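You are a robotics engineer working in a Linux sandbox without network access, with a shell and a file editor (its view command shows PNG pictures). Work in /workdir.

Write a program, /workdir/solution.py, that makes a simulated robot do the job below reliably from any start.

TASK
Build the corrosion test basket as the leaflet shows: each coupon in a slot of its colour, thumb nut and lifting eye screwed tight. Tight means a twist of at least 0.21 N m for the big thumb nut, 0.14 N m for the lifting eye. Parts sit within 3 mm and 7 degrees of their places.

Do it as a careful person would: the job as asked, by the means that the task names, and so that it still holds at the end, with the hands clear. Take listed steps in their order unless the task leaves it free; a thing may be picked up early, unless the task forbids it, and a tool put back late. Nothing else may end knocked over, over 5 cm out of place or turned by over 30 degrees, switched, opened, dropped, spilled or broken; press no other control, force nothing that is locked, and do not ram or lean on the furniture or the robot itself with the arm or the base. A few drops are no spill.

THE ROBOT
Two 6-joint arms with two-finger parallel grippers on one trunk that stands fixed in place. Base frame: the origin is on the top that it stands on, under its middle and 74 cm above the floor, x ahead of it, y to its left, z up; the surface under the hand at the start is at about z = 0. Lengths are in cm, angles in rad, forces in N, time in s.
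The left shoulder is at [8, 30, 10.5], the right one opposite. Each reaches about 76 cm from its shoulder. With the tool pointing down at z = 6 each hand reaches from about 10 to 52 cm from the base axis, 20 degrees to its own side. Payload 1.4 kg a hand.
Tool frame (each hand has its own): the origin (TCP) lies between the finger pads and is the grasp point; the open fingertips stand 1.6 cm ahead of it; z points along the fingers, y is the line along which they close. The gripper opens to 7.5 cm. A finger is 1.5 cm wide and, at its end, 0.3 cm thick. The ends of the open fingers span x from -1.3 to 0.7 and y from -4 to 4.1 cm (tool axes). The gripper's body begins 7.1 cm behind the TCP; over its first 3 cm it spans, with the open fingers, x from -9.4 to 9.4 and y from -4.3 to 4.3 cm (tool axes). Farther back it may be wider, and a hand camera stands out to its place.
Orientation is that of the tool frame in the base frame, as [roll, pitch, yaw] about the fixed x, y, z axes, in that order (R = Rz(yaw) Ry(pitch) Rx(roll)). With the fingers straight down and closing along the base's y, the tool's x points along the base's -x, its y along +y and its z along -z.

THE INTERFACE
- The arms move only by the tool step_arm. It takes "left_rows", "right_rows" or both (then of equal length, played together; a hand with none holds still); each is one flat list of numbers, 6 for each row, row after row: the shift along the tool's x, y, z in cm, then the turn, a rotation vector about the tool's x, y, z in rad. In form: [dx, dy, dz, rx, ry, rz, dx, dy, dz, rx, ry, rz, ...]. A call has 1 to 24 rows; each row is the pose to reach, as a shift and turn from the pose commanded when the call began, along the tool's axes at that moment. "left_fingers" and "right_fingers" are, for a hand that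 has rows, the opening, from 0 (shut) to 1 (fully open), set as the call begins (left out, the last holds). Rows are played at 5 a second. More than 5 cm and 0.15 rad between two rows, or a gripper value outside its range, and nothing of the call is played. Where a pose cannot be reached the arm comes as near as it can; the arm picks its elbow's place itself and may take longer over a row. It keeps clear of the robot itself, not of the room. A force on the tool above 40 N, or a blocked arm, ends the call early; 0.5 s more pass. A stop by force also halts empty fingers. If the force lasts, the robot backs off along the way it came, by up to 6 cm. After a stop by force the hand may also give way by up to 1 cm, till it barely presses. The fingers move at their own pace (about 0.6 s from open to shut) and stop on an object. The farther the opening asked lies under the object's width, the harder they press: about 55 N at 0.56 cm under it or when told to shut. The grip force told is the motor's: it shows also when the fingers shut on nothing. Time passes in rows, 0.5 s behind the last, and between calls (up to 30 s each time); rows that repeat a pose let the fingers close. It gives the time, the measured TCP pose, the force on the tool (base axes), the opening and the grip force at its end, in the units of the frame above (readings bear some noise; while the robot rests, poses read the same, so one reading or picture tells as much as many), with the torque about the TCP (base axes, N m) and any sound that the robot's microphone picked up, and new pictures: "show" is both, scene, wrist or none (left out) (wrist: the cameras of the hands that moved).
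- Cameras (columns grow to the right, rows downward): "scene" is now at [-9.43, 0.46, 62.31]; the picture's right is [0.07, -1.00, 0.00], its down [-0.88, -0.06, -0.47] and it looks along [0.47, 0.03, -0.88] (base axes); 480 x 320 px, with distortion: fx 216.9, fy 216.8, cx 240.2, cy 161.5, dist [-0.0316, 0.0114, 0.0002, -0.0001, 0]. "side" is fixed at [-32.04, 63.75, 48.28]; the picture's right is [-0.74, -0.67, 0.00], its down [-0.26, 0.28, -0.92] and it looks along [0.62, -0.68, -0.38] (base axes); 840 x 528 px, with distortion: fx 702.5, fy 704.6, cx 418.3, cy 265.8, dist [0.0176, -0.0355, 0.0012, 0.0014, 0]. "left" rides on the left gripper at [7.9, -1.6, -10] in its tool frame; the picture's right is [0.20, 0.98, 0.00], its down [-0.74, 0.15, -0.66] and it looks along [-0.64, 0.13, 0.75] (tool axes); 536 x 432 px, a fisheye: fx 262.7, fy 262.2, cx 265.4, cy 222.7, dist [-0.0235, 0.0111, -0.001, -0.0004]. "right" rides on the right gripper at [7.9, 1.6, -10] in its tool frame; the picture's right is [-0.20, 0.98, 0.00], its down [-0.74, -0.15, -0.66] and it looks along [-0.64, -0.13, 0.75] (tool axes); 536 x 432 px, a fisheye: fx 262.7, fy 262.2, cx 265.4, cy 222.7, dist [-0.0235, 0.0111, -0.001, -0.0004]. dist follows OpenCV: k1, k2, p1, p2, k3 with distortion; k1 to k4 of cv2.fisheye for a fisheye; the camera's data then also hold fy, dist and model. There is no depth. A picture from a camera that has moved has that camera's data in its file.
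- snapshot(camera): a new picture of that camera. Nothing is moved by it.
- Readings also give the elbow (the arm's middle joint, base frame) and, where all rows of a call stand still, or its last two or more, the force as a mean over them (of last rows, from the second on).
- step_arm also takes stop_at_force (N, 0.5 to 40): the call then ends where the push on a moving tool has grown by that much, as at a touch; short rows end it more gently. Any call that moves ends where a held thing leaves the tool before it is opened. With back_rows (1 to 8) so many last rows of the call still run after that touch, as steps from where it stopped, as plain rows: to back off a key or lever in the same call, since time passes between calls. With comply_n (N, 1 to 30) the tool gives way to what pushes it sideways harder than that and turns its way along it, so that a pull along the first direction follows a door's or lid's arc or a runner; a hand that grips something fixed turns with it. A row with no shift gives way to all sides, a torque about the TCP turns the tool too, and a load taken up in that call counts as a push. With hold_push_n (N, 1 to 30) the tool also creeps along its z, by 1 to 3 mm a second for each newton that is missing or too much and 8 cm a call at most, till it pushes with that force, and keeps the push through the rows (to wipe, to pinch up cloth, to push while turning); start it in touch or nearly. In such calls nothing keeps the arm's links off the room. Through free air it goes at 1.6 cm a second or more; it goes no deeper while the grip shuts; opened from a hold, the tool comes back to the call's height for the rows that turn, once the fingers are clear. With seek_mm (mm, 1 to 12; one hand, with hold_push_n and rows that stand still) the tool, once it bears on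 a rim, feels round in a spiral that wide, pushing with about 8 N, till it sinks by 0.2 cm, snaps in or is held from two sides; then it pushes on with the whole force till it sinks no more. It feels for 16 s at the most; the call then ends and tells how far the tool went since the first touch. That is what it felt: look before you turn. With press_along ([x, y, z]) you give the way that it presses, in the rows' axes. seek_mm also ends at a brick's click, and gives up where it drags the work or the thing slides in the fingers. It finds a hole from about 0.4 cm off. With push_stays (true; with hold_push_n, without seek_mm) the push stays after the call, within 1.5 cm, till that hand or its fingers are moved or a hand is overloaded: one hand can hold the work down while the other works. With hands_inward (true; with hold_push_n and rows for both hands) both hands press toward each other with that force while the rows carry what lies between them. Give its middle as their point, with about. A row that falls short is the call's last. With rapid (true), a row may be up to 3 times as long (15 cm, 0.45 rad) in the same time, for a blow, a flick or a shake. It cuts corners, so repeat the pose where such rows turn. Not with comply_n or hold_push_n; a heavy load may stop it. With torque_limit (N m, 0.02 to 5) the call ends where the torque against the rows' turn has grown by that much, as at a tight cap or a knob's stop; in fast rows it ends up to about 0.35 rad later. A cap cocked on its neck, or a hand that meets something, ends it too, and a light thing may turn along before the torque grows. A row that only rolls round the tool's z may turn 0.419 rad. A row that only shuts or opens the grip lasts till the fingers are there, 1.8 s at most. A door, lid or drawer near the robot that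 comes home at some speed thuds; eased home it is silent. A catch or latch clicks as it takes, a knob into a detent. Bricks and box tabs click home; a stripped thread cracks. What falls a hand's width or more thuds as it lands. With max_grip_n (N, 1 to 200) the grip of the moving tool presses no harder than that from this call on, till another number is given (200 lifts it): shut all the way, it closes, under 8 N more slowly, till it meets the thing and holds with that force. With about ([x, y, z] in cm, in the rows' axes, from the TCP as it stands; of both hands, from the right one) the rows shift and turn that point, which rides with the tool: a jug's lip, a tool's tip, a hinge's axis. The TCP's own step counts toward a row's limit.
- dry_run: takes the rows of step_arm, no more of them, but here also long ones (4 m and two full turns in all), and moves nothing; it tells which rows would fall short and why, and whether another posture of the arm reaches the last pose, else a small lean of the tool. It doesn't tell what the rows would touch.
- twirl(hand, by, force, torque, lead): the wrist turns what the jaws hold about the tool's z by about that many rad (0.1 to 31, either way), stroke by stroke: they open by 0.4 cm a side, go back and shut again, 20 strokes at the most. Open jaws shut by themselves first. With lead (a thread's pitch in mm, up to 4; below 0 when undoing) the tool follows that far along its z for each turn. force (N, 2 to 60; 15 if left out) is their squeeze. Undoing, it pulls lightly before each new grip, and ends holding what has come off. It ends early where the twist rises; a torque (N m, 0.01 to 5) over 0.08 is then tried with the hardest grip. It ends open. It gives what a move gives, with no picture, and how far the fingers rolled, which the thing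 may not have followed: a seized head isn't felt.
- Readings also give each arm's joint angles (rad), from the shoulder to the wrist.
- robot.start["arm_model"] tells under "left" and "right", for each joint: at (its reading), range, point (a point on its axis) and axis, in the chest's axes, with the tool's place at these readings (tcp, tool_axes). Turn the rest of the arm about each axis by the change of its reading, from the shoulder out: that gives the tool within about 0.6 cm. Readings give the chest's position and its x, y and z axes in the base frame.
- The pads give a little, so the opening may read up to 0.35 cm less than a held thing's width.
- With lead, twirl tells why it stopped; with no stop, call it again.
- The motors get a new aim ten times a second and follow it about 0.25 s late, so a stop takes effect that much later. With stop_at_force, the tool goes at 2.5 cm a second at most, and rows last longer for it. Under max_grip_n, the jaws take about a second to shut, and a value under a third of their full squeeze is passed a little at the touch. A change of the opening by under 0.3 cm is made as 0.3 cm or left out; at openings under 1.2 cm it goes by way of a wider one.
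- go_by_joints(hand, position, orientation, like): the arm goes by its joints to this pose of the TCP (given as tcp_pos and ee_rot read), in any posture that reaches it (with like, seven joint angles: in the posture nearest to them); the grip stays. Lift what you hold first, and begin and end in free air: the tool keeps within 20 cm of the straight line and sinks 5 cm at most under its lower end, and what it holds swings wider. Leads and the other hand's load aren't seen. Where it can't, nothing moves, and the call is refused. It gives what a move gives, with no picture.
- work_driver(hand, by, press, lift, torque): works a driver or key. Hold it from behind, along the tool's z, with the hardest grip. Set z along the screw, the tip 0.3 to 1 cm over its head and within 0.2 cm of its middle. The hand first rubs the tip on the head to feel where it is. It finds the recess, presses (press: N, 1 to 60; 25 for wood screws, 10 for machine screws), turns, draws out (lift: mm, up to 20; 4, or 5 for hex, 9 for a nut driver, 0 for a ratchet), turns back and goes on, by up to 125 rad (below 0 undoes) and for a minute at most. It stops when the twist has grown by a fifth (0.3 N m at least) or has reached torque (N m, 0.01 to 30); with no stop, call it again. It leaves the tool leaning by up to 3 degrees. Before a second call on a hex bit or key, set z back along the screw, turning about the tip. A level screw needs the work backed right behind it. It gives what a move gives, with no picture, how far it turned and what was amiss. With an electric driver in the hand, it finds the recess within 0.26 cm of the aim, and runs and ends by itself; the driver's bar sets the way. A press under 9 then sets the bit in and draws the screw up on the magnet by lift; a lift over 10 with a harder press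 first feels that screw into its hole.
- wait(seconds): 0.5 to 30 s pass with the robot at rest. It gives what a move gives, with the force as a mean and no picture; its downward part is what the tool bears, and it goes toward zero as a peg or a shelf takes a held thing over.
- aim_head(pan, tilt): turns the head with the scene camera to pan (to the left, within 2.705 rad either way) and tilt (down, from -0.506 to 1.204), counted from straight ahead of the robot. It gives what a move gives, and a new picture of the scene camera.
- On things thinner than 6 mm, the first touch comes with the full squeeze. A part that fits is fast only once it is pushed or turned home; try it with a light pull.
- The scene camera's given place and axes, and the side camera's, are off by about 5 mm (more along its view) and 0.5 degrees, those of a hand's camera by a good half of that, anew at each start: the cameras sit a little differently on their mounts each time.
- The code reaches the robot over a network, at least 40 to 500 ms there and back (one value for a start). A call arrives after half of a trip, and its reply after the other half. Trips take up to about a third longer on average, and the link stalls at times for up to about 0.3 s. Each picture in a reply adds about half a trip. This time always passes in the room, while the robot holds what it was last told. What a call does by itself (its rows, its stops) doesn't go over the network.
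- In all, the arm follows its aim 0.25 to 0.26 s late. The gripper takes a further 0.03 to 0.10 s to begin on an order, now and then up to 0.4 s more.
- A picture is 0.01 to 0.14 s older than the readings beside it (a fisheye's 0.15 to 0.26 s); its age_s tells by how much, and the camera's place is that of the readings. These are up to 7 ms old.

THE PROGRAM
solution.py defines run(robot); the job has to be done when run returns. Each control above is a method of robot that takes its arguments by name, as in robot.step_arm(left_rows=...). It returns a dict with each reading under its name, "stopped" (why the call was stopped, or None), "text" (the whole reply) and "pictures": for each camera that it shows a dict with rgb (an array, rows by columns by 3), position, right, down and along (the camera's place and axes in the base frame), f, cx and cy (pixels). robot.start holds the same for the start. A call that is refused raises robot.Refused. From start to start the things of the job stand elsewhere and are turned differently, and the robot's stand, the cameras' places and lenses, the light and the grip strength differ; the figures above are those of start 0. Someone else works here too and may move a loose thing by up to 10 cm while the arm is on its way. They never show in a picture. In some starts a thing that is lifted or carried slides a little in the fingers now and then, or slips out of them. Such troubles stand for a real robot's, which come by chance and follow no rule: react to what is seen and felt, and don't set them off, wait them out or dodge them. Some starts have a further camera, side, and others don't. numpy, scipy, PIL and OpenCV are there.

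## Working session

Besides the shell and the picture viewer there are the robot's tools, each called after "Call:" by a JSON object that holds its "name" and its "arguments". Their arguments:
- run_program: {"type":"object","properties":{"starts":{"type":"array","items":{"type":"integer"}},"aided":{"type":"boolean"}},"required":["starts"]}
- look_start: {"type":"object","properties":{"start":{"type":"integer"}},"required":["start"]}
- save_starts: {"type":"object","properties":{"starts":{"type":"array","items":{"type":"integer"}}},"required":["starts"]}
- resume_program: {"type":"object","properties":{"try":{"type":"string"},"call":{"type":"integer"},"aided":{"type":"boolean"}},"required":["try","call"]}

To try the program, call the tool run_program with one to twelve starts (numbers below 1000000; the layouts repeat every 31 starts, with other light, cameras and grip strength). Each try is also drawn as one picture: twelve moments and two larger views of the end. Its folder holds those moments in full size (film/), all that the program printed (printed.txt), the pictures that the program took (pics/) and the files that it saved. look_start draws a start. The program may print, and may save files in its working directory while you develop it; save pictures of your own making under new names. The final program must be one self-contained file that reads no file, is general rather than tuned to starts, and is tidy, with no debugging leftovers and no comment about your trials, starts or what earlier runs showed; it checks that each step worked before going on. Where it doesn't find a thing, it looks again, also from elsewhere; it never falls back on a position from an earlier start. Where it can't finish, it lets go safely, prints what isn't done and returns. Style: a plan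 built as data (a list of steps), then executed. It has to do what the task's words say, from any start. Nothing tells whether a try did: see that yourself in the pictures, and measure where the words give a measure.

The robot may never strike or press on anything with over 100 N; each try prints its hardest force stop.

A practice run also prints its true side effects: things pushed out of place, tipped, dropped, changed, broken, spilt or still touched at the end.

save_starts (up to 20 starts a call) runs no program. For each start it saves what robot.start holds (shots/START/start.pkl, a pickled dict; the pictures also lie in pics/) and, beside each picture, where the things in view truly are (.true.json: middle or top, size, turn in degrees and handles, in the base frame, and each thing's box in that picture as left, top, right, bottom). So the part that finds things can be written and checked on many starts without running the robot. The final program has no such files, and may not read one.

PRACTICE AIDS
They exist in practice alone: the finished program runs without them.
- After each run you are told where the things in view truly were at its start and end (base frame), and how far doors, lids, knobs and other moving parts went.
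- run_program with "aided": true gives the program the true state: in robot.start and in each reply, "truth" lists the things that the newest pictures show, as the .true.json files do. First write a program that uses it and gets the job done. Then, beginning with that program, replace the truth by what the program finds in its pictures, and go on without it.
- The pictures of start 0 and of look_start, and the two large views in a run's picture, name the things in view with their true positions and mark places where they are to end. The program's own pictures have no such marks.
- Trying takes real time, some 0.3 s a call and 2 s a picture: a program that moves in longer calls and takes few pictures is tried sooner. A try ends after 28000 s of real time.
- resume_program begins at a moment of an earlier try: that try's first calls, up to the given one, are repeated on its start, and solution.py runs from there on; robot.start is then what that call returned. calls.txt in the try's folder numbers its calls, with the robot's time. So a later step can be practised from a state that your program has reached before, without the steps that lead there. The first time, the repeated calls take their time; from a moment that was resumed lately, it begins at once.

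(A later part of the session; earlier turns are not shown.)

```bash
cd /workdir && cat src/h_plan.py
```

```text
# ---------------------------------------------------------------- choosing grips

PAD = np.array([0.05, 0.0, 1.1])
YAWS = np.arange(24) * 15 * DEG


# A part's weight and the squeeze that holds it (N), and after how many steps of yaw it looks the same again.
TRAITS = {"foot": (12.3, 60, 24), "carrier": (3.3, 60, 24), "sleeve": (0.0, 60, 1), "coupon": (0.3, 35, 12),
          "guard": (0.4, 35, 1), "keeper": (1.0, 35, 8), "washer": (0.0, 35, 1), "nut": (0.4, 35, 1),
          "eye": (0.4, 60, 1)}


class Handle:
    """Ways to hold a kind of part where it is so wide: for each height and lean, one at each yaw of the tool.

    The heights are the fingertips' on a part that stands. With clearance they are the pads', and the fingers reach
    no farther than that past the axis of a part that lies. Keyed parts are held at those yaws only."""

    def __init__(self, kind, heights, width, keyed=range(24), leans=range(-30, 51, 10), clearance=None, final=True):
        self.width, self.final = width, final
        self.weight, self.squeeze, self.symmetry = TRAITS[kind]
        self.hover = KINDS[kind][1][-1][-1] - min(heights) + 1.2
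        self.press = 0.4 * (kind == "washer" or (clearance or 1) < 0.6)
        holds = [self.hold(height, lean * DEG, clearance) for height in heights for lean in leans]
        self.holds = np.array([[at(0, 0, 0, yaw) @ hold for yaw in YAWS] for hold in holds])
        balls = hand_balls("left", width + 1.8)
        points = balls[:, :3] @ np.swapaxes(self.holds[..., :3, :3], -1, -2) + self.holds[..., None, :3, 3]
        room = distances(points, np.array(Thing(kind, kind, np.eye(4)).blocks())).min(-1) - balls[:, 3]
        self.usable = (room / needed_room(balls)).min(-1) > 0.7
        self.usable[:, [i for i in range(24) if i not in keyed]] = False

    @staticmethod
    def hold(height, lean, clearance):
        T = tool(height * UP, 0, lean) @ pose(-PAD)
        if clearance is None:
            return moved(T, (0.45 * np.cos(lean) + 0.62 * abs(np.sin(lean))) * UP)
        reach = np.max(np.sign(lean) * apply(T, FINGER_BALLS[:, :3])[:, 0] + FINGER_BALLS[:, 3])
        return moved(T, (-np.sign(lean) * max(reach + 0.07 - clearance, 0), 0, 0))

    def fits(self, gap):
        """Whether fingers that have shut to this gap hold the part."""
        return gap > 0.06 and abs(gap - self.width + 0.08) < 0.35


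def needed_room(balls):
    """The fingertips may come closer to things than the rest of the hand."""
    return 0.12 + 0.07 * np.linalg.norm(balls[:, :3] - PAD, axis=1) * (balls[:, 2] < 0.5)


STANDING_HANDLES = {
    "foot": Handle("foot", [10.5], 0.8),
    "carrier": Handle("carrier", [2.05], 2.4, leans=(-25, -20, -15, 0, 15, 30, 45)),
    "sleeve": Handle("sleeve", [2.3], 1.8),
    "coupon": Handle("coupon", [5.4], 0.3, (0, 12), range(-30, 51, 5)),
    "guard": Handle("guard", [5.6], 1.0),
    "keeper": Handle("keeper", [1.05], 2.4),
    "washer": Handle("washer", [0.1], 2.5),
    "nut": Handle("nut", [0.25], 3.2),
}
ACROSS = [sign * lean for sign in (1, -1) for lean in (50, 57, 65, 75, 90, 105, 120)]
LYING_HANDLES = {
    "sleeve": [Handle("sleeve", [2.9], 1.8, (6, 18), ACROSS, 0.9)],
    "coupon": [Handle("coupon", [5.9, 3.5], 2.0, (6, 18), ACROSS, 0.15), Handle("coupon", [5.9], 0.3, (0, 12), ACROSS, 1.0)],
    "guard": [Handle("guard", [5.9, 3.8, 1.5], 1.0, (6, 18), ACROSS, 0.5)],
    "eye": [Handle("eye", [EYE_RING], 3.1, (6, 18), (80, 85, 90, 100, 110), np.inf),
            Handle("eye", [0.9], 2.1, (5, 6, 7, 17, 18, 19), (*range(-140, -59, 10), *range(60, 141, 10)), np.inf, False)],
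}
TURNING_HANDLES = {"nut": STANDING_HANDLES["nut"], "eye": Handle("eye", [0.8], 2.1, (0, 12), range(-10, 21, 5), np.inf)}
STROKE_GAP = 5.2
BEST_STATION = np.array([21.0, 1.0])


def penalty(merit):
    """What a grip of this merit costs when ways of doing the whole job are compared."""
    return (2.6 - merit) ** 2 + 8 * max(1 - merit, 0) if merit else 50


class Goal:
    """A pose for a part on a bearer (None: the bench), reached from rise above. No grip for it beats its worth."""

    def __init__(self, T, bearer, rise, worth=3.0):
        self.pose, self.bearer, self.rise, self.worth = T, bearer, rise, worth
        self.merits = {}


class Grip:
    """An arm, a handle, one of its holds (the tool's pose in the part's axes), and the part's pose and bearer to be."""

    def __init__(self, merit, arm=None, handle=None, hold=None, goal=None, bearer=None):
        self.merit, self.arm, self.handle, self.hold, self.goal, self.bearer = merit, arm, handle, hold, goal, bearer


def best_of(grips):
    return max(grips, key=lambda grip: grip.merit, default=Grip(0.0))


class Planner:
    """Finds the arm and the grip that suit a part both where it is and where it is to go."""

    def __init__(self, bench):
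        self.bench = bench

    def merits(self, arm, thing, tools, width, spare, rise):
        """How well each tool pose suits a grip of this width, opened by spare, reached from rise above; 0: not at all."""
        slack = np.minimum(arm.slack(tools), arm.slack(moved(tools, rise * UP)))
        merits, reached = np.zeros(len(tools)), slack > (0.04 if rise else -0.015)
        if reached.any():
            balls = np.r_[hand_balls(arm.side, width + spare), finger_balls(width)]
            room = self.bench.room(tools[reached], balls, self.bench.obstacles(arm, self.bench.family(thing)))
            ratio = room / needed_room(balls)
            tips, rest = ratio[:, balls[:, 2] > 0.5].min(1), ratio[:, balls[:, 2] <= 0.5].min(1)
            lean = np.arccos(np.clip(-tools[reached, 2, 2], -1, 1))
            ease = np.minimum(slack[reached] / 0.2, 1) + np.minimum(rest / 2, 1) + 0.6 - 0.5 * lean
            ease *= np.interp(slack[reached], (-0.015, 0.04), (0.05, 1)) * self.bench.leeway(tools[reached], balls[::3])
            merits[reached] = np.maximum(ease, 0) * np.clip((rest - 0.4) / 0.5, 0, 1) ** 2 * (tips > 0.3)
        return merits

    def rate(self, arm, thing, handle, T, rise, wanted, spare):
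        """The merits of the handle's wanted holds on the thing at pose T."""
        merits = np.zeros(wanted.shape)
        merits[wanted] = self.merits(arm, thing, T @ handle.holds[wanted], handle.width, spare, rise)
        return merits

    @staticmethod
    def handles(thing, T):
        return LYING_HANDLES[thing.kind] if tilt_of(T) > 0.3 else [STANDING_HANDLES[thing.kind]]

    def picks(self, arm, thing, handle, T, wanted=True):
        return self.rate(arm, thing, handle, T, 3.0 if tilt_of(T) > 0.3 else handle.hover, handle.usable & wanted, 1.8)

    def places(self, arm, thing, handle, goal):
        """The merits of the handle's holds at the goal, for each turn of the part that looks the same there."""
        if (arm, handle) not in goal.merits:
            shifts = range(0, 24, handle.symmetry if goal.bearer else 24)
            wanted = np.any([np.roll(handle.usable, shift, 1) for shift in shifts], 0) & (handle.final or not goal.bearer)
            merits = np.minimum(self.rate(arm, thing, handle, goal.pose, goal.rise, wanted, 0.9), goal.worth)
            goal.merits[arm, handle] = np.array([np.roll(merits, -shift, 1) for shift in shifts])
        return goal.merits[arm, handle]

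    def direct(self, thing, goals, T=None):
        """The best grip for taking the thing from where it is, or from the pose T, straight to one of the goals."""
        T, grips = thing.grounded if T is None else T, []
        for arm in self.bench.arms.values() if goals else ():
            for handle in self.handles(thing, T):
                places = [self.places(arm, thing, handle, goal) for goal in goals]
                picks = self.picks(arm, thing, handle, T, np.concatenate(places).any(0))
                for goal, merits in zip(goals, places):
                    least = np.minimum(picks, merits)
                    merits = (least > 0) * (0.7 * least + 0.15 * (picks + merits))
                    turn, row, yaw = np.unravel_index(merits.argmax(), merits.shape)
                    grips.append(Grip(min(merits.max(), goal.worth), arm, handle, handle.holds[row, yaw],
                                      goal.pose @ at(0, 0, 0, YAWS[turn * handle.symmetry]), goal.bearer))
        return best_of(grips)

    def as_held(self, thing, goal, rise):
        """Of the poses that look the same as the goal, the best one for a thing as it is held; None if none will do."""
        goals = np.array([goal @ at(0, 0, 0, yaw) for yaw in YAWS[::thing.bearer.handle.symmetry]])
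        merits = self.merits(thing.bearer, thing, goals @ inv(thing.local), thing.bearer.handle.width, 0.9, rise)
        return goals[merits.argmax()] if merits.any() else None

    def free_places(self, radius, but):
        """Places between the arms where a thing of this radius can stand, and the room around it there."""
        places = np.array([(x, y, 0.5) for x in np.arange(12, 42, 1.5) for y in np.arange(-24, 24.1, 1.5)])
        blocks = self.bench.obstacles(but=but)[1:]
        blocks[:, 5] = 0
        room = np.minimum(distances(places, blocks).min(1), self.bench.clutter[cells_of(places)] - 2) - radius
        return places[room > 1.2, :2], room[room > 1.2]

    def detour(self, thing, goals, aside=0.0):
        """The best grip for putting the thing down, at least aside from the first goal, where it can go on from."""
        radius = max(thing.shape[0][4], 2.5, thing.shape[-1][-1] / 2)
        spots, room = self.free_places(radius, self.bench.family(thing))
        reach = np.array([np.linalg.norm(spots - shoulder[:2], axis=1) for shoulder in SHOULDERS.values()])
        order = np.argsort(np.maximum(reach.max(0), 38) - 2 * np.minimum(room, 6))
        best, tried = Grip(0.0), []
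        for spot in spots[order]:
            if len(tried) == 12 or best.merit > 1.5:
                break
            if norm(spot - goals[0].pose[:2, 3]) > aside and all(norm(spot - other) > 5 for other in tried):
                tried.append(spot)
                stops = [Goal(T, None, 3.0, 0.85 * self.direct(thing, goals, T).merit)
                         for yaw in YAWS[::2] for T in at_rest(thing.kind, at(*spot, 0, yaw))]
                best = best_of([best, self.direct(thing, [stop for stop in stops if stop.worth > best.merit])])
        return best

    def way(self, thing, goal):
        """The first grip on the thing's way to the goal: straight there, or by a seat in the rack or the bench."""
        rack, goals = self.bench.things["rack"], [goal]
        if self.direct(thing, goals).merit < 1.2 and thing.kind in ("coupon", "guard"):
            taken = [part.local[:3, 3] for part in self.bench.borne_by(rack)]
            goals += [Goal(rack.pose @ seat, rack, 2.2, 0.85 * self.direct(thing, [goal], rack.pose @ seat).merit)
                      for kind, seat in RACK_SEATS.values()
                      if kind == thing.kind and all(norm(seat[:3, 3] - place) > 1 for place in taken)]
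        grip = self.direct(thing, goals)
        return best_of([grip, self.detour(thing, goals)]) if grip.merit < 1.0 and thing.bearer is None else grip

    def choose(self, thing, goal):
        """The first grip on the best way to the goal, with either end for its top if the thing's ends are alike."""
        grip = self.way(thing, goal)
        if thing.lying and thing.kind in REVERSIBLE:
            thing.reverse()
            other = self.way(thing, goal)
            if other.merit > grip.merit:
                return other
            thing.reverse()
        return grip

    def stroke(self, thing, T):
        """The best arm and hold for half turns of a part at T; the hold is the one in the middle of the stroke."""
        handle, grips = TURNING_HANDLES[thing.kind], []
        for arm in self.bench.arms.values():
            wanted = np.tile(handle.usable.any(1)[:, None], 24)
            merits = self.rate(arm, thing, handle, T, 0.0, wanted, STROKE_GAP - handle.width)
            merits = np.min([np.roll(merits, shift, 1) for shift in range(-6, 7)], 0)
            grips.append(Grip(merits.max(), arm, handle, handle.holds.reshape(-1, 4, 4)[merits.argmax()]))
        return best_of(grips)

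    def viewpoints(self, thing, arms):
        """Arms and tool poses for a clear look at a thing, the best first and each well apart from the others."""
        bench, target, options = self.bench, thing.middle, []
        solids = [solid for other in bench.things.values() if other.root is not thing.root for solid in other.solids(other.pose)]
        marks = apply(thing.pose, thing.balls()[:, :3]) + 0.5 * UP if thing.lying else target[None] + 0.5 * UP
        back = {"rack": 17, "foot": 15, "carrier": 11, "keeper": 11}.get(thing.kind, 8) + 4 * (not thing.sighted)
        for arm in arms:
            choices = np.array([(yaw, lean) for yaw in range(-90, 91, 15) for lean in range(0, 61, 10)]) * DEG
            tools = np.array([tool(target, heading(arm.side, target) + yaw, lean) @ at(0, 0, -back) for yaw, lean in choices])
            slack = arm.slack(tools)
            room = bench.room(tools, bench.balls(arm, Arm.OPEN), bench.obstacles(arm)).min(1)
            merit = (np.minimum(slack / 0.3, 1) + np.minimum(room / 5, 1) - 0.2 * np.abs(choices[:, 0])
                     - np.abs(choices[:, 1] - 0.35) - 0.02 * norm(target - SHOULDERS[arm.side]) - 0.6 * arm.parked)
            for i in np.flatnonzero((slack > 0.08) & (room > 2.3)):
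                unseen = np.mean([hidden((tools[i] @ arm.mount)[:3, 3], marks, solids, margin) for margin in (0.2, 1.0)])
                options.append((merit[i] - 4 * unseen, arm, tools[i]))
        chosen = []
        for _, arm, T in sorted(options, key=lambda option: -option[0]):
            if all(norm((T @ arm.mount - S @ other.mount)[:3, 3]) > 9 for other, S in chosen):
                chosen.append((arm, T))
        return chosen

    def aiming_poses(self, arm, thing, entry):
        """Tool poses near the part's entry from which the camera sees past what the hand holds, the best first.

        The end of a slender part should show against the bare bench."""
        bench, options = self.bench, []
        asides = (7.5, 10.5, 13.5) if thing.shape[0][4] > 3 else (0.5, 2.5, 4.0, 5.5)
        standing = [solid for other in bench.things.values() if not other.held for solid in other.solids(other.pose)]
        shifts = [polar(aside, yaw, rise) for aside in asides for yaw in YAWS[::2] for rise in (1.6, 3.0)]
        tools = np.array([moved(entry, shift) @ inv(thing.local) for shift in shifts])
        room = bench.room(tools, bench.balls(arm, arm.gap), bench.obstacles(arm)).min(1)
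        marks = [polar(5.6, yaw, 2.0) for yaw in YAWS[::2]] + [z * UP for z in (6, 9, 12, 14.5)]
        marks = np.r_[apply(bench.things["foot"].pose, marks), [entry[:3, 3]] * 4]
        for T, shift, slack, free in zip(tools, shifts, arm.slack(tools), room):
            if slack > 0.03 and free > 0.3:
                camera = T @ arm.mount
                solids = [solid_at(T, solid) for solid in hand_solids(arm.gap)] + thing.solids(T @ thing.local)
                ahead = apply(inv(camera), marks)
                clear = ~hidden(camera[:3, 3], marks, solids, 0.2) & (np.hypot(*ahead.T[:2]) < 1.1 * ahead[:, 2])
                merit = 5 * min(clear.mean(), 0.75) + min(slack / 0.2, 1) + min(free, 1) - 0.13 * norm(shift)
                if thing.kind in ("coupon", "guard"):
                    ends = apply(T @ thing.local, np.outer([-1.5, -0.7, 0, 1, 2.5], UP))
                    merit -= hidden(camera[:3, 3], ends, standing, 0.4).mean()
                    merit -= hidden(camera[:3, 3], 3 * ends[:3] - 2 * camera[:3, 3], standing, 0.4).mean()
                options.append((merit, T))
        chosen = []
        for _, T in sorted(options, key=lambda option: -option[0]):
            if all(norm((T - other)[:3, 3]) > 3 for other in chosen):
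                chosen.append(T)
        return chosen

    def rehearse(self, steps, station, limit):
        """The cost of the steps with the foot at this station; gives up at the limit."""
        things, cost = self.bench.things, 1.5 * max(17 - station[0, 3], 0)
        before = [(thing, thing.local, thing.bearer) for thing in things.values()]
        things["foot"].local = station
        for step in steps:
            if cost >= limit:
                break
            thing = things[step.part]
            goal = Goal(things[step.on].pose @ step.seat, things[step.on], step.depth + 0.8)
            if step.action == "screw":
                merit = self.stroke(thing, goal.pose).merit
            else:
                merit = self.direct(thing, [goal]).merit
                by_detour = 0.45 * max(merits.max() for merits in goal.merits.values())
                if merit < by_detour and thing.bearer is None:
                    liftable = max(self.picks(arm, thing, handle, thing.grounded).max() for arm, handle in goal.merits)
                    merit = max(merit, min(0.45 * liftable, by_detour))
            thing.local, thing.bearer = step.seat, things[step.on]
            cost += penalty(merit)
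        for thing, local, bearer in before:
            thing.local, thing.bearer = local, bearer
        return cost

    def clearing(self, steps):
        """A part that lies where the foot would stand best, and a grip that moves it aside; None if there is none."""
        things = self.bench.things
        gap = lambda step: norm(things[step.part].middle[:2] - BEST_STATION) - things[step.part].shape[0][4]
        for step in sorted((step for step in steps if step.action == "fit"), key=gap):
            thing = things[step.part]
            if thing.bearer is None and gap(step) < 9:
                goal = Goal(at(*BEST_STATION) @ step.seat, things[step.on], step.depth + 0.8)
                grip = self.detour(thing, [goal], 11 + thing.shape[0][4])
                if grip.merit > 0.85:
                    return thing, grip
        return None

    def station(self, steps):
        """Where to build: a grip that moves the foot there (None where it stands well as it is), and the cost."""
        foot = self.bench.things["foot"]
        spots, room = self.free_places(6.0, [foot])
        left, right = (np.linalg.norm(spots - shoulder[:2], axis=1) for shoulder in SHOULDERS.values())
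        awkward = (np.maximum(left - 35, 0) + np.maximum(right - 32, 0) + np.maximum(26 - np.minimum(left, right), 0)
                   + np.maximum(18 - spots[:, 0], 0) + np.maximum(3 - room, 0))
        best, least, tried = None, self.rehearse(steps, foot.pose, np.inf) - 1.0, []
        for spot in spots[np.argsort(awkward)]:
            if len(tried) >= (5 if least < 5.5 else 12 if least < 9 else 30):
                break
            if all(norm(spot - other) > 3.5 for other in tried):
                tried.append(spot)
                for yaws in YAWS.reshape(6, 4).T:
                    grips = [self.direct(foot, [Goal(at(*spot, 0, yaw_of(foot.pose) + yaw), None, 5.5)]) for yaw in yaws]
                    options = [(0.3 * penalty(grip.merit), grip) for grip in grips if grip.merit]
                    if options:
                        cost, grip = min(options, key=lambda pair: pair[0] + self.rehearse(steps[:1], pair[1].goal, np.inf))
                        cost += self.rehearse(steps, grip.goal, least - cost)
                        if cost < least:
                            best, least = grip, cost
        return best, least
```

```bash
cd /workdir && cat src/i_sight.py src/k_job.py
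```

```text
# ---------------------------------------------------------------- seeing

OUTLOOKS = [("right", 45, -14), ("left", 22, -15), ("left", 45, 14), ("right", 22, 15)]
# How far a part may be shifted in its seat, and by how many degrees it may lean there.
PLAY_IN = {"rack": (0.4, 8), "carrier": (0.1, 4)}


class Eyes:
    """Finds things in the pictures and keeps the bench's notes up to date."""

    def __init__(self, bench):
        self.bench = bench

    def survey(self, arm=None):
        """The colours in a new picture of the head's camera, or of an open hand's."""
        survey = Survey(arm.look() if arm else View(self.bench.robot.snapshot(camera="scene")["pictures"]["scene"]))
        survey.explain(BASES)
        if arm:
            for way in (1, -1):
                outline = [(x, way * y, z) for y in (3.4, 6.2) for x, z in ((1, 2), (-1, 2), (1, -7), (-10, -7))]
                survey.cover(apply(arm.pose, outline))
            survey.colours[int(0.6 * len(survey.colours)):] = Survey.NAMES.index("known")
        return survey

    def outlooks(self):
        """Surveys of the bench: from the head, then from the hands where they are empty."""
        bench = self.bench
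        for arm in bench.arms.values():
            bench.park(arm)
        bench.robot.aim_head(pan=0.0, tilt=1.1)
        yield self.survey()
        for side, x, y in OUTLOOKS:
            arm = bench.arms[side]
            if not bench.borne_by(arm):
                bench.go(arm, tool((x, y, 0), heading(side, (x, y)), 0.55) @ at(0, 0, -23), Arm.OPEN)
                yield self.survey(arm)

    def single_out(self, survey, thing, margin):
        """Leaves out of a survey what might be taken for this small part."""
        for other in self.bench.things.values():
            if other is not thing and COLOURS[other.kind]:
                survey.explain(other.blocks(), margin, COLOURS[thing.kind] - COLOURS[other.kind])
        survey.ignore_wide(thing.middle, 4.8)
        return survey

    def screens(self, arm, but):
        """The solids that may hide something from the arm's camera."""
        others = [thing for thing in self.bench.things.values() if thing not in but]
        return [solid_at(arm.pose, solid) for solid in hand_solids(arm.gap)] \
            + [solid for thing in others for solid in thing.solids(thing.pose)]

    @staticmethod
    def model(frame, shown, members=()):
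        """The edges of the shown things in the axes of frame; each of the members may hide them."""
        poses = {thing: inv(frame) @ thing.pose for thing in [*shown, *members]}
        solids = {thing: thing.solids(poses[thing]) for thing in members}

        def edges(eye):
            rows = []
            for thing in shown:
                own = placed(poses[thing], thing.edges(apply(inv(poses[thing]), eye)))
                others = [solid for other in members if other is not thing for solid in solids[other]]
                rows.append(own[~hidden(eye, own[:, :3] + 0.12 * UP, others, 0.08)])
            return np.concatenate(rows)
        return edges

    def find_mount(self, arm, view):
        """Finds the camera's place on the hand from the outline of the open fingers."""
        calibration, edges = self.bench.calibration, finger_edges(arm.gap)
        predict = lambda state: inv(arm.mount @ calibration.mount_error(arm.side, state))
        found = fit(view, lambda eye: edges, view.pose @ predict(None), [0.3] * 3 + [0.004] * 3, (), (9, 7, 5, 3, 2, 1.5, 1.5))
        noise = np.diag(np.square([0.02, 0.01, 0.03, 0.003, 0.003, 0.003]))
        return found.share > 0.7 and calibration.update(predict, calibration.slots[arm.side][9:],
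                                                        inv(view.pose) @ found.pose, found.information, noise)

    def spread(self, arm, T, slots=(), landmark=None):
        """How far something at T, or a landmark, may seem to lie off, by what the calibration does not know."""
        calibration = self.bench.calibration
        predict = lambda state: inv(arm.camera(state)) @ (calibration.landmark(landmark, state) if landmark else T)
        J = calibration.jacobian(predict, np.r_[calibration.slots[arm.side], slots].astype(int))
        return np.sqrt(np.diag(J @ calibration.covariance @ J.T + 4 * calibration.PLAY))

    def sight(self, arm, view, thing, in_passing=False):
        """Fits a landmark with what it bears, and lets the calibration learn from it."""
        calibration, name, family = self.bench.calibration, thing.name, self.bench.family(thing)
        shown = [member for member in family if name == "rack" or member.kind in Calibration.LANDMARKS]
        model, screens = self.model(thing.pose, shown, family), self.screens(arm, family)
        spread = self.spread(arm, None, calibration.slots[name], name)
        heights = np.array([0, -1, 1, -2, 2]) * max(spread[2], 0.2)
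        guesses, span = [calibration.landmark(name) @ at(0, 0, z) for z in heights], max(2.5 * spread[:2].max(), 0.8)
        if in_passing and len(visible_edges(view, model, guesses[0], screens)) < 60:
            return False
        loose, step = np.maximum(spread, [0.5, 0.5, 0.25, 0, 0, 0.05]), max(0.12, span / 18)
        reaches = (3, 2, 1.5, 1.5) if spread[3:].max() < 0.012 else (8, 6, 5, 4, 3, 2, 1.5, 1.5)
        if not thing.sighted and name == "rack":
            guesses = [guess @ at(0, 0, 0, yaw * DEG + half) for guess in guesses for yaw in (-4, 0, 4) for half in (0, PI)]
        elif not thing.sighted:
            def round_edges(eye):
                edges = model(eye)
                return edges[np.abs(np.linalg.norm(edges[:, :2], axis=1) - 3.5) > 2.05]
            turn = 55 if len(family) > 1 else 180
            rough = fit(view, round_edges, search(view, round_edges, guesses, span, step, screens), loose, screens, reaches)
            guesses, span = [rough.pose @ at(0, 0, 0, yaw) for yaw in np.arange(-turn, turn, 2.5) * DEG], 0.0
        found = fit(view, model, search(view, model, guesses, span, step, screens), loose, screens, reaches)
        if found.share < (0.75 if in_passing else 0.6) or found.count < 25 or (not thing.sighted and found.information[5, 5] < 1e4):
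            return False
        seen = inv(view.pose) @ found.pose
        learn = lambda: calibration.update(lambda state: inv(arm.camera(state)) @ calibration.landmark(name, state),
                                           np.r_[calibration.slots[arm.side], calibration.slots[name]],
                                           seen, found.information / (4 if in_passing else 1), calibration.PLAY)
        if not (thing.sighted and learn()):
            if in_passing:
                return False
            calibration.put(name, found.pose, (2.0, 2.0, 0.3))
            if not learn():
                return False
        for landmark in self.bench.borne_by(None):
            if landmark.name in Calibration.LANDMARKS:
                landmark.local = calibration.landmark(landmark.name)
        view.pose = arm.camera()
        if not in_passing:
            thing.local, thing.sighted = view.pose @ seen, True
        return True

    def look(self, arm, but):
        """A picture of the arm's camera; the calibration learns from the landmarks that it shows besides this thing."""
        view = arm.look()
        for thing in self.bench.borne_by(None):
            if thing.name in Calibration.LANDMARKS and thing.sighted and thing is not but.root \
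                    and norm(thing.middle - view.pose[:3, 3]) < 38:
                self.sight(arm, view, thing, in_passing=True)
        return view

    def spot(self, arm, view, thing):
        """Fits a small part on the bench; a guard rod that lies, both ways round."""
        frame, screens, lying = thing.pose @ inv(thing.posture), self.screens(arm, [thing]), thing.lying
        frame, options = at(*frame[:2, 3], 0, yaw_of(frame)), []
        spread = [1, 1, self.spread(arm, frame)[2], 0.005, 0.005, 0.2 if lying else 0.01]
        yaws = np.arange(0, 360, 12) if thing.kind == "eye" and not thing.sighted else (0, -3, 3, -6, 6) if lying else (0,)
        guesses, two_ways = [frame @ at(0, 0, 0, yaw * DEG) for yaw in yaws], lying and thing.kind == "guard"
        edges = LYING_EDGES.get(thing.kind, thing.edges) if lying else thing.edges
        for posture in [thing.posture, thing.posture @ end_for_end(thing.shape[-1][-1])][:1 + two_ways]:
            model = lambda eye: placed(posture, edges(apply(inv(posture), eye)))
            guess = search(view, model, guesses, 2.0 if thing.sighted else 3.5, 0.15, screens)
            options.append((fit(view, model, guess, spread, screens), posture))
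        found, posture = max(options, key=lambda option: option[0].count)
        if found.share < (0.4 if thing.kind in LYING_EDGES else 0.55) or found.count < 15:
            return False
        thing.local, thing.posture, thing.sighted = at(*found.pose[:3, 3], yaw_of(found.pose)) @ posture, posture, True
        return True

    def variants(self, frame, thing):
        """The thing's edges as they are lit on the bench, and, less to be trusted, against any background."""
        lit = self.model(frame, [thing])
        return (lit, 0.0), (lambda eye: np.maximum(lit(eye), [-np.inf] * 9 + [1]), 0.1)

    def refine(self, arm, view, thing):
        """Whether a part is seen where it is to sit on another."""
        screens, spread = self.screens(arm, [thing]), [0.08, 0.08, 0.1, 0.02, 0.02, 0.05]
        yaws, least = (np.array([0, 15, -15, 30, 45]) * DEG, 0.35) if thing.kind == "eye" else ((0.0,), 0.48)
        for yaw in yaws:
            for model, doubt in self.variants(thing.pose, thing):
                guess = thing.pose @ at(0, 0, 0, yaw)
                if thing.bearer.kind in PLAY_IN:
                    span, most = PLAY_IN[thing.bearer.kind]
                    leaning = [guess @ pose(rotvec=(tilt * DEG, 0, 0)) for tilt in range(-most, most + 1, 2)]
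                    guess = search(view, model, leaning, span, 0.1, screens)
                found = fit(view, model, guess, spread, screens, (3, 2, 1.5, 1.5))
                if found.share - doubt > least and found.count >= 8:
                    return True
        return False

    def in_hand(self, arm, view, thing):
        """Fits a held part, which may have slid or swivelled between the fingers."""
        frame, screens = arm.pose @ pose(PAD), self.screens(arm, [thing])
        swivelled, options = [frame @ pose(rotvec=(0, angle * DEG, 0)) for angle in range(-15, 16, 3)], []
        sunk = [moved(frame, -depth * UP) for depth in np.arange(-0.2, 1.45, 0.05)]
        for model, handicap in self.variants(frame, thing):
            slid = search(view, model, swivelled, 0.9, 0.1, screens, frame[:3, [0, 2]].T)
            for guess, doubt in ((frame, 0.0), (search(view, model, sunk, 0.0, 1.0, screens), 0.05), (slid, 0.22)):
                found = fit(view, model, guess, [0.15, 0.05, 0.08, 0.01, 0.025, 0.015], screens, (4, 3, 2, 1.5, 1.5))
                options.append((found.share * (found.count >= 8) - doubt - handicap, found.pose))
        share, T = max(options, key=lambda option: option[0])
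        if share > 0.4:
            thing.local = inv(arm.pose) @ T @ inv(frame) @ thing.pose
        return share > 0.4

    def see(self, arm, view, thing):
        """Fits a thing wherever it is noted to be; False if it is not there."""
        if thing.bearer is arm:
            return self.in_hand(arm, view, thing)
        if thing.bearer is not None:
            return self.see(arm, view, thing.root) and self.refine(arm, view, thing)
        return self.sight(arm, view, thing) if thing.name in Calibration.LANDMARKS else self.spot(arm, view, thing)

    def tints(self, arm, view, thing):
        """Redness and greenness of the carrier's six slot marks or of the rack's six coupons; NaN for one out of sight."""
        if thing.kind == "carrier":
            marks = [(x, y, 1.82) for x in np.linspace(2.9, 4.3, 5) for y in (-0.56, 0.56)]
            patches = [(thing, apply(thing.pose @ at(0, 0, 0, i * PI / 3), marks)) for i in range(6)]
        else:
            face = [(x, 0, z) for x in (-0.5, 0, 0.5) for z in np.linspace(3.5, 6.5, 5)]
            patches = [(part, apply(part.pose, face)) for part in self.bench.borne_by(thing) if part.kind == "coupon"]
        tints = np.full((6, 2), np.nan)
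        for i, (part, points) in enumerate(patches):
            uv = view.project(points)
            clear = view.inside(uv) & ~hidden(view.pose[:3, 3], points, self.screens(arm, [part]), 0.1)
            if clear.sum() >= 3:
                red, green, blue = np.log(np.maximum(np.median(view.sample(uv[clear]), 0), 0) + 4)
                tints[i] = red - blue, green - blue
        return tints
# ---------------------------------------------------------------- the plan

class Step:
    """One thing to do. seat is the part's place on the part that it goes on.

    It meets its guide at depth above the seat, and a pin or the rods' tips at catch above it."""

    def __init__(self, action, part, on=None, seat=None, depth=0.0, catch=0.0, torque=None):
        self.action, self.part, self.on, self.seat = action, part, on, seat
        self.depth, self.catch, self.torque = depth, catch, torque


PLAN = [
    Step("calibrate", "cameras"),
    Step("find", "parts"),
    Step("stand", "foot"),
    Step("fit", "carrier", "foot", at(0, 0, 1.5), depth=13.3, catch=1.5),
    Step("fit", "sleeve", "foot", at(0, 0, 5.1), depth=9.7),
    *[Step("fit", f"coupon {i + 1}", "carrier", at(*polar(SLOT_RADIUS, i * PI / 3, 0.4), i * PI / 3), depth=1.4)
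      for i in range(6)],
    *[Step("fit", f"guard rod {i + 1}", "carrier", at(*polar(HOLE_RADIUS, angle, 0.4)), depth=1.4)
      for i, angle in enumerate(HOLE_ANGLES)],
    Step("fit", "keeper", "foot", at(0, 0, 9.1), depth=5.7, catch=0.9),
    Step("fit", "washer", "foot", at(0, 0, 11.5), depth=3.3),
    Step("fit", "nut", "foot", at(0, 0, 12.85), depth=1.95),
    Step("screw", "nut", "foot", at(0, 0, 12.0), depth=0.85, torque=0.21),
    Step("fit", "eye", "foot", at(0, 0, 14.1), depth=0.7),
    Step("screw", "eye", "foot", at(0, 0, 13.6), depth=0.5, torque=0.14),
]
CLEAR_HANDS = Step("finish", "hands")


def run(robot):
    builder, to_do = Builder(robot, PLAN), list(PLAN)
    try:
        while to_do:
            builder.perform(to_do[0])
            del to_do[0]
        print("The basket is built, with the thumb nut and the lifting eye tight.")
    except Trouble as trouble:
        print(f"Stopped: {trouble}. Not done: " + ", ".join(f"{step.action} {step.part}" for step in to_do) + ".")
    try:
        builder.perform(CLEAR_HANDS)
    except Trouble as trouble:
        print(f"The hands are not clear: {trouble}.")
```

```bash
cd /workdir && cat src/j_skills.py
```

```text
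# ---------------------------------------------------------------- handling the parts

PECKS = [np.zeros(3)] * 2 + [polar(0.1 * np.sqrt(i), 2.4 * i) for i in range(2, 30)]
PITCH, RACK_DEPTH = 0.125, 1.4
ATTEMPTS = 10
WIGGLES = np.array([0, 2, -2, 4, -4, 6, -6, 9, -9]) * DEG


class Builder:
    """Carries out the steps of the plan."""

    def __init__(self, robot, plan):
        self.bench, self.plan = Bench(robot), plan
        self.eyes, self.planner = Eyes(self.bench), Planner(self.bench)
        self.things, self.arms = self.bench.things, list(self.bench.arms.values())
        self.backdrop = None

    # ------------------------------------------------------------ finding things

    def calibrate(self, step):
        """Finds how the cameras sit on the hands, and takes the arms out of the head's view."""
        for arm in self.arms:
            if not arm.parked:
                if not self.eyes.find_mount(arm, arm.look()):
                    self.eyes.find_mount(arm, arm.look())
                arm.follow(np.linspace(arm.joints, PARKED * [0, 1, 1, 1, 1, 1], 6)[1:])
                self.bench.park(arm)

    def find(self, step):
        """Finds everything, has a close look at it, and numbers the coupons like the slots of their colours."""
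        self.survey([name for name in LOOKS if name not in self.things or not self.things[name].sighted])
        small = sorted(("sleeve", "nut", "eye"), key=lambda name: -self.things[name].middle[1])
        left = [name for name in small if self.things[name].middle[1] > 0]
        orders = {}
        for name in ["keeper", "carrier", "foot", *left, "rack", *small[len(left):]]:
            arm, view = self.locate(self.things[name])
            if name in ("carrier", "rack"):
                orders[name] = self.sort_by_metal(arm, view, self.things[name])
        coupons = [thing for thing in self.things.values() if thing.kind == "coupon"]
        for slot, seat in zip(orders["carrier"], [coupons[i].local for i in orders["rack"]]):
            coupons[slot].local = seat

    def sort_by_metal(self, arm, view, thing):
        """The numbers of the two copper, the two brass and the two steel slots or coupons."""
        tints = self.eyes.tints(arm, view, thing)
        for arm, T in self.planner.viewpoints(thing, self.arms)[1:5] + [(None, None)]:
            redness, greenness = tints.T
            by_redness = np.argsort(-redness)
            order = sorted(by_redness[:4], key=lambda i: greenness[i] - redness[i]) + list(by_redness[4:])
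            if -np.diff(redness[by_redness])[3] > 0.25 and np.diff((greenness - redness)[order])[1] > 0.08 and np.isfinite(tints).all():
                return [int(i) for pair in np.reshape(order, (3, 2)) for i in sorted(pair)]
            if arm:
                self.bench.go(arm, T)
                view = self.eyes.look(arm, thing)
                if self.eyes.see(arm, view, thing):
                    fresh = self.eyes.tints(arm, view, thing)
                    tints = np.where(np.isnan(fresh), tints, fresh)
        raise Trouble(f"cannot tell the colours on the {thing.name}")

    def survey(self, names, doubted=()):
        """Finds these things roughly by their colours, less readily at the doubted places."""
        missing, best = list(names), {name: (0.2, None) for name in names}
        for number, survey in enumerate(self.eyes.outlooks()):
            survey.explain([row for thing in self.things.values() if thing.root.name not in missing for row in thing.blocks()])
            for name in list(missing):
                discs = [part for part in self.bench.family(self.things[name]) if part.kind in ("carrier", "keeper")] \
                    if name == "foot" and name in self.things else []
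                for T, likeness in survey.candidates(name, max([part.middle[2] for part in discs], default=None)):
                    likeness *= 0.5 ** sum(norm(T[:2, 3] - place) < 2.5 for place in doubted)
                    if likeness > best[name][0]:
                        best[name] = likeness, T @ at(0, 0, 0, yaw_of(self.things[name].pose) if discs else 0)
                if best[name][1] is not None:
                    thing = self.bench.add(name, at_rest(name, best[name][1])[0])
                    survey.explain([row for member in self.bench.family(thing) for row in member.blocks()])
                if best[name][0] > 0.5:
                    missing.remove(name)
            if number == 0 and len(names) == len(LOOKS):
                self.bench.clutter, self.backdrop = survey.clutter(), survey
            if not missing:
                break
        lost = [name for name in names if best[name][1] is None]
        if lost:
            raise Trouble("cannot find the " + ", ".join(lost))

    def look_at(self, thing, arms, tries=2):
        """Looks at a thing from above, and from elsewhere if it is not seen. Returns the arm and its view, or None."""
        for arm, T in self.planner.viewpoints(thing, arms)[:tries]:
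            self.bench.go(arm, T, None if self.bench.borne_by(arm) else Arm.OPEN)
            view = self.eyes.look(arm, thing)
            if self.eyes.see(arm, view, thing):
                return arm, view
            if self.eyes.survey().is_bare(thing.middle):
                break
        return None

    def locate(self, thing):
        """Has a close look at a thing on the bench, and searches for it if it is not where it was."""
        doubted = []
        for attempt in range(5):
            if attempt and thing.kind in RESTS:
                return self.hunt(thing)
            if attempt:
                self.survey([thing.name], doubted[1:])
            seen = self.look_at(thing, self.arms)
            if seen:
                return seen
            doubted.append(thing.middle[:2])
        raise Trouble(f"cannot make out the {thing.name}")

    def inspect(self, thing, xy):
        """Looks at a place from two sides. Returns an arm and its view if the small part is there, however it lies."""
        flat = np.array([row for row in self.bench.obstacles(but=[thing]) if max(row[3:5]) > 5 and 0.5 < row[6] < 4])
        tops = [0.0, *flat[distances(np.r_[xy, 1.0], flat) < 4, 6]]
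        self.bench.add(thing.name, at_rest(thing.kind, at(*xy, max(tops)))[0])
        surveys = []
        for arm, T in self.planner.viewpoints(thing, self.arms)[:2]:
            self.bench.go(arm, T, Arm.OPEN)
            surveys.append(self.eyes.single_out(self.eyes.survey(arm), thing, 0.25))
        T, match = Silhouettes(thing.kind, surveys).find(xy, tops, 4.0) if surveys else (None, 0.0)
        if match < 0.3:
            return None
        self.bench.add(thing.name, T)
        return (arm, surveys[-1].view) if self.eyes.see(arm, surveys[-1].view, thing) else self.look_at(thing, self.arms)

    def hunt(self, thing):
        """Searches the bench for a small part, by the patches of its colours. If that is in vain, its note stays."""
        noted, last, tried = (thing.local, thing.bearer, thing.posture), thing.middle, []
        for number, survey in enumerate(self.eyes.outlooks()):
            self.eyes.single_out(survey, thing, 0.5)
            places = patches(survey, thing.kind, last, None if number else self.backdrop)[:2 if number else 3]
            for xy in places + [last[:2]]:
                if all(norm(xy - other) > 3 for other in tried):
                    tried.append(xy)
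                    seen = self.inspect(thing, xy)
                    if seen:
                        return seen
                    thing.local, thing.bearer, thing.posture = noted
        raise Trouble(f"cannot find the {thing.name}")

    def review(self):
        """Finds again whatever has left its place on the bench."""
        scene = self.eyes.survey()
        gone = [thing for thing in self.bench.borne_by(None) if scene.is_bare(thing.middle)]
        large = [thing.name for thing in gone if thing.kind not in RESTS]
        if large:
            self.survey(large)
        for thing in gone:
            self.locate(thing)

    # ------------------------------------------------------------ taking and leaving

    def pick(self, thing, grip):
        """Takes hold of a thing and lifts it, unless it turns out to be elsewhere."""
        arm, handle, planned = grip.arm, grip.handle, thing.pose
        arm.handle, rise = handle, 3.0 if thing.lying else handle.hover
        target = inv(grip.bearer.pose) @ grip.goal if grip.bearer else grip.goal
        self.bench.go(arm, moved(planned @ grip.hold, rise * UP), handle.width + 1.8)
        if not self.eyes.see(arm, self.eyes.look(arm, thing), thing.root):
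            self.locate(thing.root)
            return
        change = twist(inv(planned) @ thing.pose)
        if norm(change[:3]) > 1.2 or norm(change[3:]) > 0.2:
            return
        T = thing.pose @ grip.hold
        if not arm.aim_known:
            arm.settle(moved(T, rise * UP), PAD, 1.0)
        arm.straight(moved(T, handle.press * UP), moved(T, rise * UP), pace=0.8)
        arm.settle(moved(T, handle.press * UP), PAD, 0.15)
        if handle.press:
            arm.straight(moved(T, -handle.press * UP), moved(T, handle.press * UP), pace=0.3)
        arm.fingers(0, handle.squeeze, 5)
        thing.origin, thing.target = (thing.local if thing.bearer else thing.grounded, thing.bearer), (target, grip.bearer)
        off = twist(inv(arm.pose) @ thing.pose @ grip.hold) * [1, 0, 1, 0, 1, 0]
        thing.local, thing.bearer, arm.load = pose(off[:3], off[3:]) @ inv(grip.hold), arm, handle.weight
        if not handle.fits(arm.gap):
            raise Trouble(f"the fingers missed the {thing.name}")
        arm.straight(moved(arm.pose, 3.0 * UP), pace=0.7)

    def check_hold(self, thing):
        """Makes sure that the hand still has the thing, and sees how. Returns the picture."""
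        arm = thing.bearer
        view = arm.look()
        if not arm.handle.fits(arm.gap):
            raise Trouble(f"the {thing.name} has slipped out of the fingers")
        self.eyes.see(arm, view, thing)
        return view

    def let_go(self, thing):
        """Opens the fingers where the thing rests at its target, and backs away."""
        arm, handle, T = thing.bearer, thing.bearer.handle, thing.bearer.pose
        arm.load = 0.0
        arm.play([arm.command_for(arm.joints)[0]] * 2)
        arm.fingers(handle.width + 0.9, rows=2)
        thing.local, thing.bearer = thing.target
        self.bench.withdraw(arm, T, handle.hover)

    def put_down(self, thing):
        """Leaves a held thing at its target, which is a seat in the rack or a place on the bench."""
        arm, (goal, bearer) = thing.bearer, thing.target
        if bearer:
            self.insert(thing, RACK_DEPTH)
            self.let_go(thing)
            return
        self.bench.go(arm, moved(goal, 3.0 * UP) @ inv(thing.local))
        self.check_hold(thing)
        T = goal @ inv(thing.local)
        arm.straight(moved(T, -0.25 * UP), moved(T, 3.0 * UP), pace=0.5)
        self.let_go(thing)
        self.locate(self.bench.add(thing.name, goal))

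    def fetch(self, step):
        """Takes the step's part in a grip that suits its place, after putting it down more handily if need be."""
        thing, base = self.things[step.part], self.things[step.on]
        for _ in range(8):
            if thing.held and thing.target[1] is base:
                T = self.planner.as_held(thing, base.pose @ step.seat, step.depth + 0.8)
                if T is not None:
                    thing.target = inv(base.pose) @ T, base
                    return
                thing.target = thing.origin
            if thing.held:
                self.put_down(thing)
            self.review()
            grip = self.planner.choose(thing, Goal(base.pose @ step.seat, base, step.depth + 0.8))
            if not grip.merit:
                self.locate(thing.root)
                raise Trouble(f"no grip suits the {thing.name}")
            self.pick(thing, grip)
        raise Trouble(f"cannot get hold of the {thing.name}")

    # ------------------------------------------------------------ putting together

    def take_aim(self, thing, depth):
        """Sees the held part and its place in one picture, and brings it over that place."""
        arm, (seat, base) = thing.bearer, thing.target
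        before = base.pose
        for T in self.planner.aiming_poses(arm, thing, base.pose @ seat @ at(0, 0, depth))[:3]:
            self.bench.go(arm, T)
            if self.eyes.see(arm, self.check_hold(thing), base.root):
                break
        else:
            if not self.look_at(base.root, [arm]):
                self.locate(base.root)
        if norm((base.pose - before)[:3, 3]) > 2.0:
            raise Trouble(f"the {base.name} has been moved")
        self.bench.approach(arm, base.pose @ seat @ at(0, 0, depth + 1.0) @ inv(thing.local))

    def push_to(self, arm, thing, seat, height, pace):
        """Lowers the held part along the upright of its seat; returns by how much it stays above that height."""
        start, end = (seat @ at(0, 0, z) @ inv(thing.local) for z in (thing.height_over(seat), height))
        arm.straight(end, start, pace)
        return thing.height_over(seat) - height

    def enter(self, arm, thing, seat, height):
        """Holds the part just above the height at which it meets its guide, and tries whether it goes in.

        A hand that is held level gives way too easily to push the part down a chamfer, so it rubs it in."""
        T = seat @ at(0, 0, height + 0.35) @ inv(thing.local)
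        arm.straight(T, pace=1.0)
        arm.settle(T, thing.local[:3, 3], 0.1)
        deep, least = (1.4, 0.62) if height > 3 else (1.0, 0.38)
        if self.push_to(arm, thing, seat, height - deep, 0.25) > deep - least and T[2, 2] > -0.7:
            arm.rub(moved(T, -(deep + 0.35) * UP))
        return thing.height_over(seat) < height - least

    def insert(self, thing, depth, catch=0.0):
        """Lowers the held part into its place; where it does not go in at once, tries a little to each side.

        A part that meets the rim too early has slid down in the fingers. One that binds well down the rod
        slides home when they ease."""
        arm, (seat, base), slid = thing.bearer, thing.target, False
        for attempt, peck in enumerate(PECKS):
            if attempt < 2 or slid:
                self.take_aim(thing, depth)
            goal = moved(base.pose @ seat, peck)
            if self.enter(arm, thing, goal, depth):
                break
            early = thing.height_over(goal) - depth
            slid = 0.25 < early < 0.9
            if slid:
                thing.local = inv(arm.pose) @ moved(thing.pose, -early * UP)
            self.push_to(arm, thing, goal, depth + 0.8, 0.6)
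        else:
            raise Trouble(f"the {thing.name} does not go into its place")
        for height in np.arange(depth - 3.5, catch + 0.9, -2.5):
            short = self.push_to(arm, thing, goal, height, 0.8)
            if short > 1.0 and not catch and height + short < depth - 2.5:
                return
            if short > 1.0:
                raise Trouble(f"the {thing.name} sticks on the rod")
        if catch:
            goal = next((goal @ at(0, 0, 0, yaw) for yaw in WIGGLES
                         if self.enter(arm, thing, goal @ at(0, 0, 0, yaw), catch)), goal)
        if self.push_to(arm, thing, goal, -0.45, 0.5) > (1.1 if catch else 1.5):
            raise Trouble(f"the {thing.name} does not go home")

    def confirm(self, arm, thing):
        """Makes sure that the thing is in its place; every other time that it is not seen there, searches for it."""
        if not (self.eyes.see(arm, arm.look(), thing) or self.look_at(thing, [arm], 3)):
            thing.mishaps += 1
            if thing.kind in RESTS and thing.mishaps % 2 == 0:
                self.hunt(thing)
            raise Trouble(f"the {thing.name} is not seen in its place")

    def fit(self, step):
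        """Puts a part in its place."""
        thing = self.things[step.part]
        if thing.bearer is not self.things[step.on]:
            self.fetch(step)
            self.insert(thing, step.depth, step.catch)
            self.let_go(thing)
        self.confirm(min(self.arms, key=lambda arm: arm.parked), thing)

    def sweep(self, arm, frame, hold, start, end):
        """Takes the tool round the upright of frame, from one angle to another."""
        angles = np.linspace(start, end, int(abs(end - start) / 0.3) + 2)[1:]
        arm.follow([arm.solve(frame @ at(0, 0, 0, angle) @ hold) for angle in angles], rapid=True)

    def screw(self, step):
        """Screws the part down in half turns, with smaller steps as the twist rises, until it is well past tight."""
        thing, base = self.things[step.part], self.things[step.on]
        grip = self.planner.stroke(thing, base.pose @ step.seat)
        if not grip.merit:
            raise Trouble(f"no hand can turn the {thing.name}")
        arm, hold, facing = grip.arm, grip.hold, np.arctan2(-grip.hold[0, 1], grip.hold[1, 1])
        arm.handle = grip.handle
        angle = wrap(yaw_of(inv(step.seat) @ thing.local) - facing, PI) if thing.kind == "eye" else PI / 2
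        self.bench.go(arm, base.pose @ step.seat @ at(0, 0, 0, angle) @ hold, STROKE_GAP)
        if not self.eyes.see(arm, arm.look(), base):
            self.locate(base)
            raise Trouble(f"the {base.name} is not where it was")
        frame, torque, strained = base.pose @ step.seat, step.torque, 0.0
        arm.settle(frame @ at(0, 0, 0, angle) @ hold, PAD)
        for _ in range(int(2 * step.depth / PITCH) + 8):
            arm.fingers(0, 60, 3)
            while angle > 1e-6 - PI / 2:
                turn = min(PI / 6 if torque < 0.5 * step.torque else 0.14, angle + PI / 2)
                self.sweep(arm, frame, hold, angle, angle - turn)
                angle, torque = angle - turn, arm.twisting()
                thing.local = at(*thing.local[:3, 3], yaw_of(step.seat) + facing + angle)
                strained = (strained + turn) * (torque > 1.2 * step.torque)
                if strained > 0.2 and (torque > step.torque + 0.15 or strained > 1.0):
                    arm.fingers(STROKE_GAP, rows=2)
                    thing.local[:3, 3] = step.seat[:3, 3]
                    self.bench.withdraw(arm, arm.pose, 3.0)
                    base.sighted = False  # The twist may have turned it on the bench.
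                    return self.confirm(arm, thing)
            arm.fingers(STROKE_GAP, rows=2)
            self.sweep(arm, frame, hold, angle, PI / 2)
            angle = PI / 2
        raise Trouble(f"the {thing.name} does not get tight")

    def stand(self, step):
        """Stands the foot where the hands can work on it, after making room for it if need be."""
        foot, rest = self.things[step.part], self.plan[self.plan.index(step) + 1:]
        for attempt in range(8):
            thing = self.bench.held()
            if thing:
                self.put_down(thing)
            if thing is foot:
                return
            self.review()
            grip, cost = self.planner.station(rest)
            in_the_way = self.planner.clearing(rest) if cost > 20 and attempt < 4 else None
            if not in_the_way and not grip:
                return
            self.pick(*in_the_way or (foot, grip))
        raise Trouble("cannot get hold of the foot")

    # ------------------------------------------------------------ carrying out a step

    def recover(self, step):
        """Gets the hands clear after a mishap, and finds out what has become of the part that was held."""
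        thing, arm = self.bench.held(), min(self.arms, key=lambda arm: arm.parked)
        places = [(local, bearer, bearer.pose @ local if bearer else local)
                  for local, bearer in ((thing.target, thing.origin) if thing else ())]
        under = [place for place in places if norm((place[2] - thing.pose)[:2, 3]) < 3.0]
        if thing and arm.handle.fits(arm.gap):
            rise = places[0][2][2, 3] + step.depth + 1.0 - thing.pose[2, 3]
            if under and rise > 0:
                arm.straight(moved(arm.pose, rise * UP), pace=0.8)
            return
        if thing:
            fallen, arm.load = at_rest(thing.kind, at(*thing.middle[:2], 0, yaw_of(thing.pose)))[0], 0.0
            thing.local, thing.bearer = under[0][:2] if under else (fallen, None)
            thing.mishaps += 1
            if thing.bearer is None:
                self.bench.add(thing.name, thing.local)
        if arm.handle and not arm.parked:
            arm.fingers(max(arm.gap, arm.handle.width + 1.2))
            self.bench.withdraw(arm, arm.pose, arm.handle.hover)
        if thing and thing.kind in RESTS:
            if not (under and (thing.bearer is None or thing.mishaps % 2) and self.look_at(thing, [arm])):
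                self.hunt(thing)
        elif thing and not (under and self.look_at(thing, [arm])):
            self.locate(self.bench.add(thing.name, fallen))

    def perform(self, step):
        """Carries out a step, and tries again after a mishap."""
        for attempt in range(ATTEMPTS):
            try:
                if attempt:
                    self.recover(step)
                return getattr(self, step.action)(step)
            except Trouble:
                if attempt == ATTEMPTS - 1:
                    raise

    def finish(self, step):
        """Puts back whatever is still held, and takes both hands away."""
        thing = self.bench.held()
        if thing:
            thing.target = thing.origin
            self.put_down(thing)
        for arm in self.arms:
            self.bench.park(arm)
```

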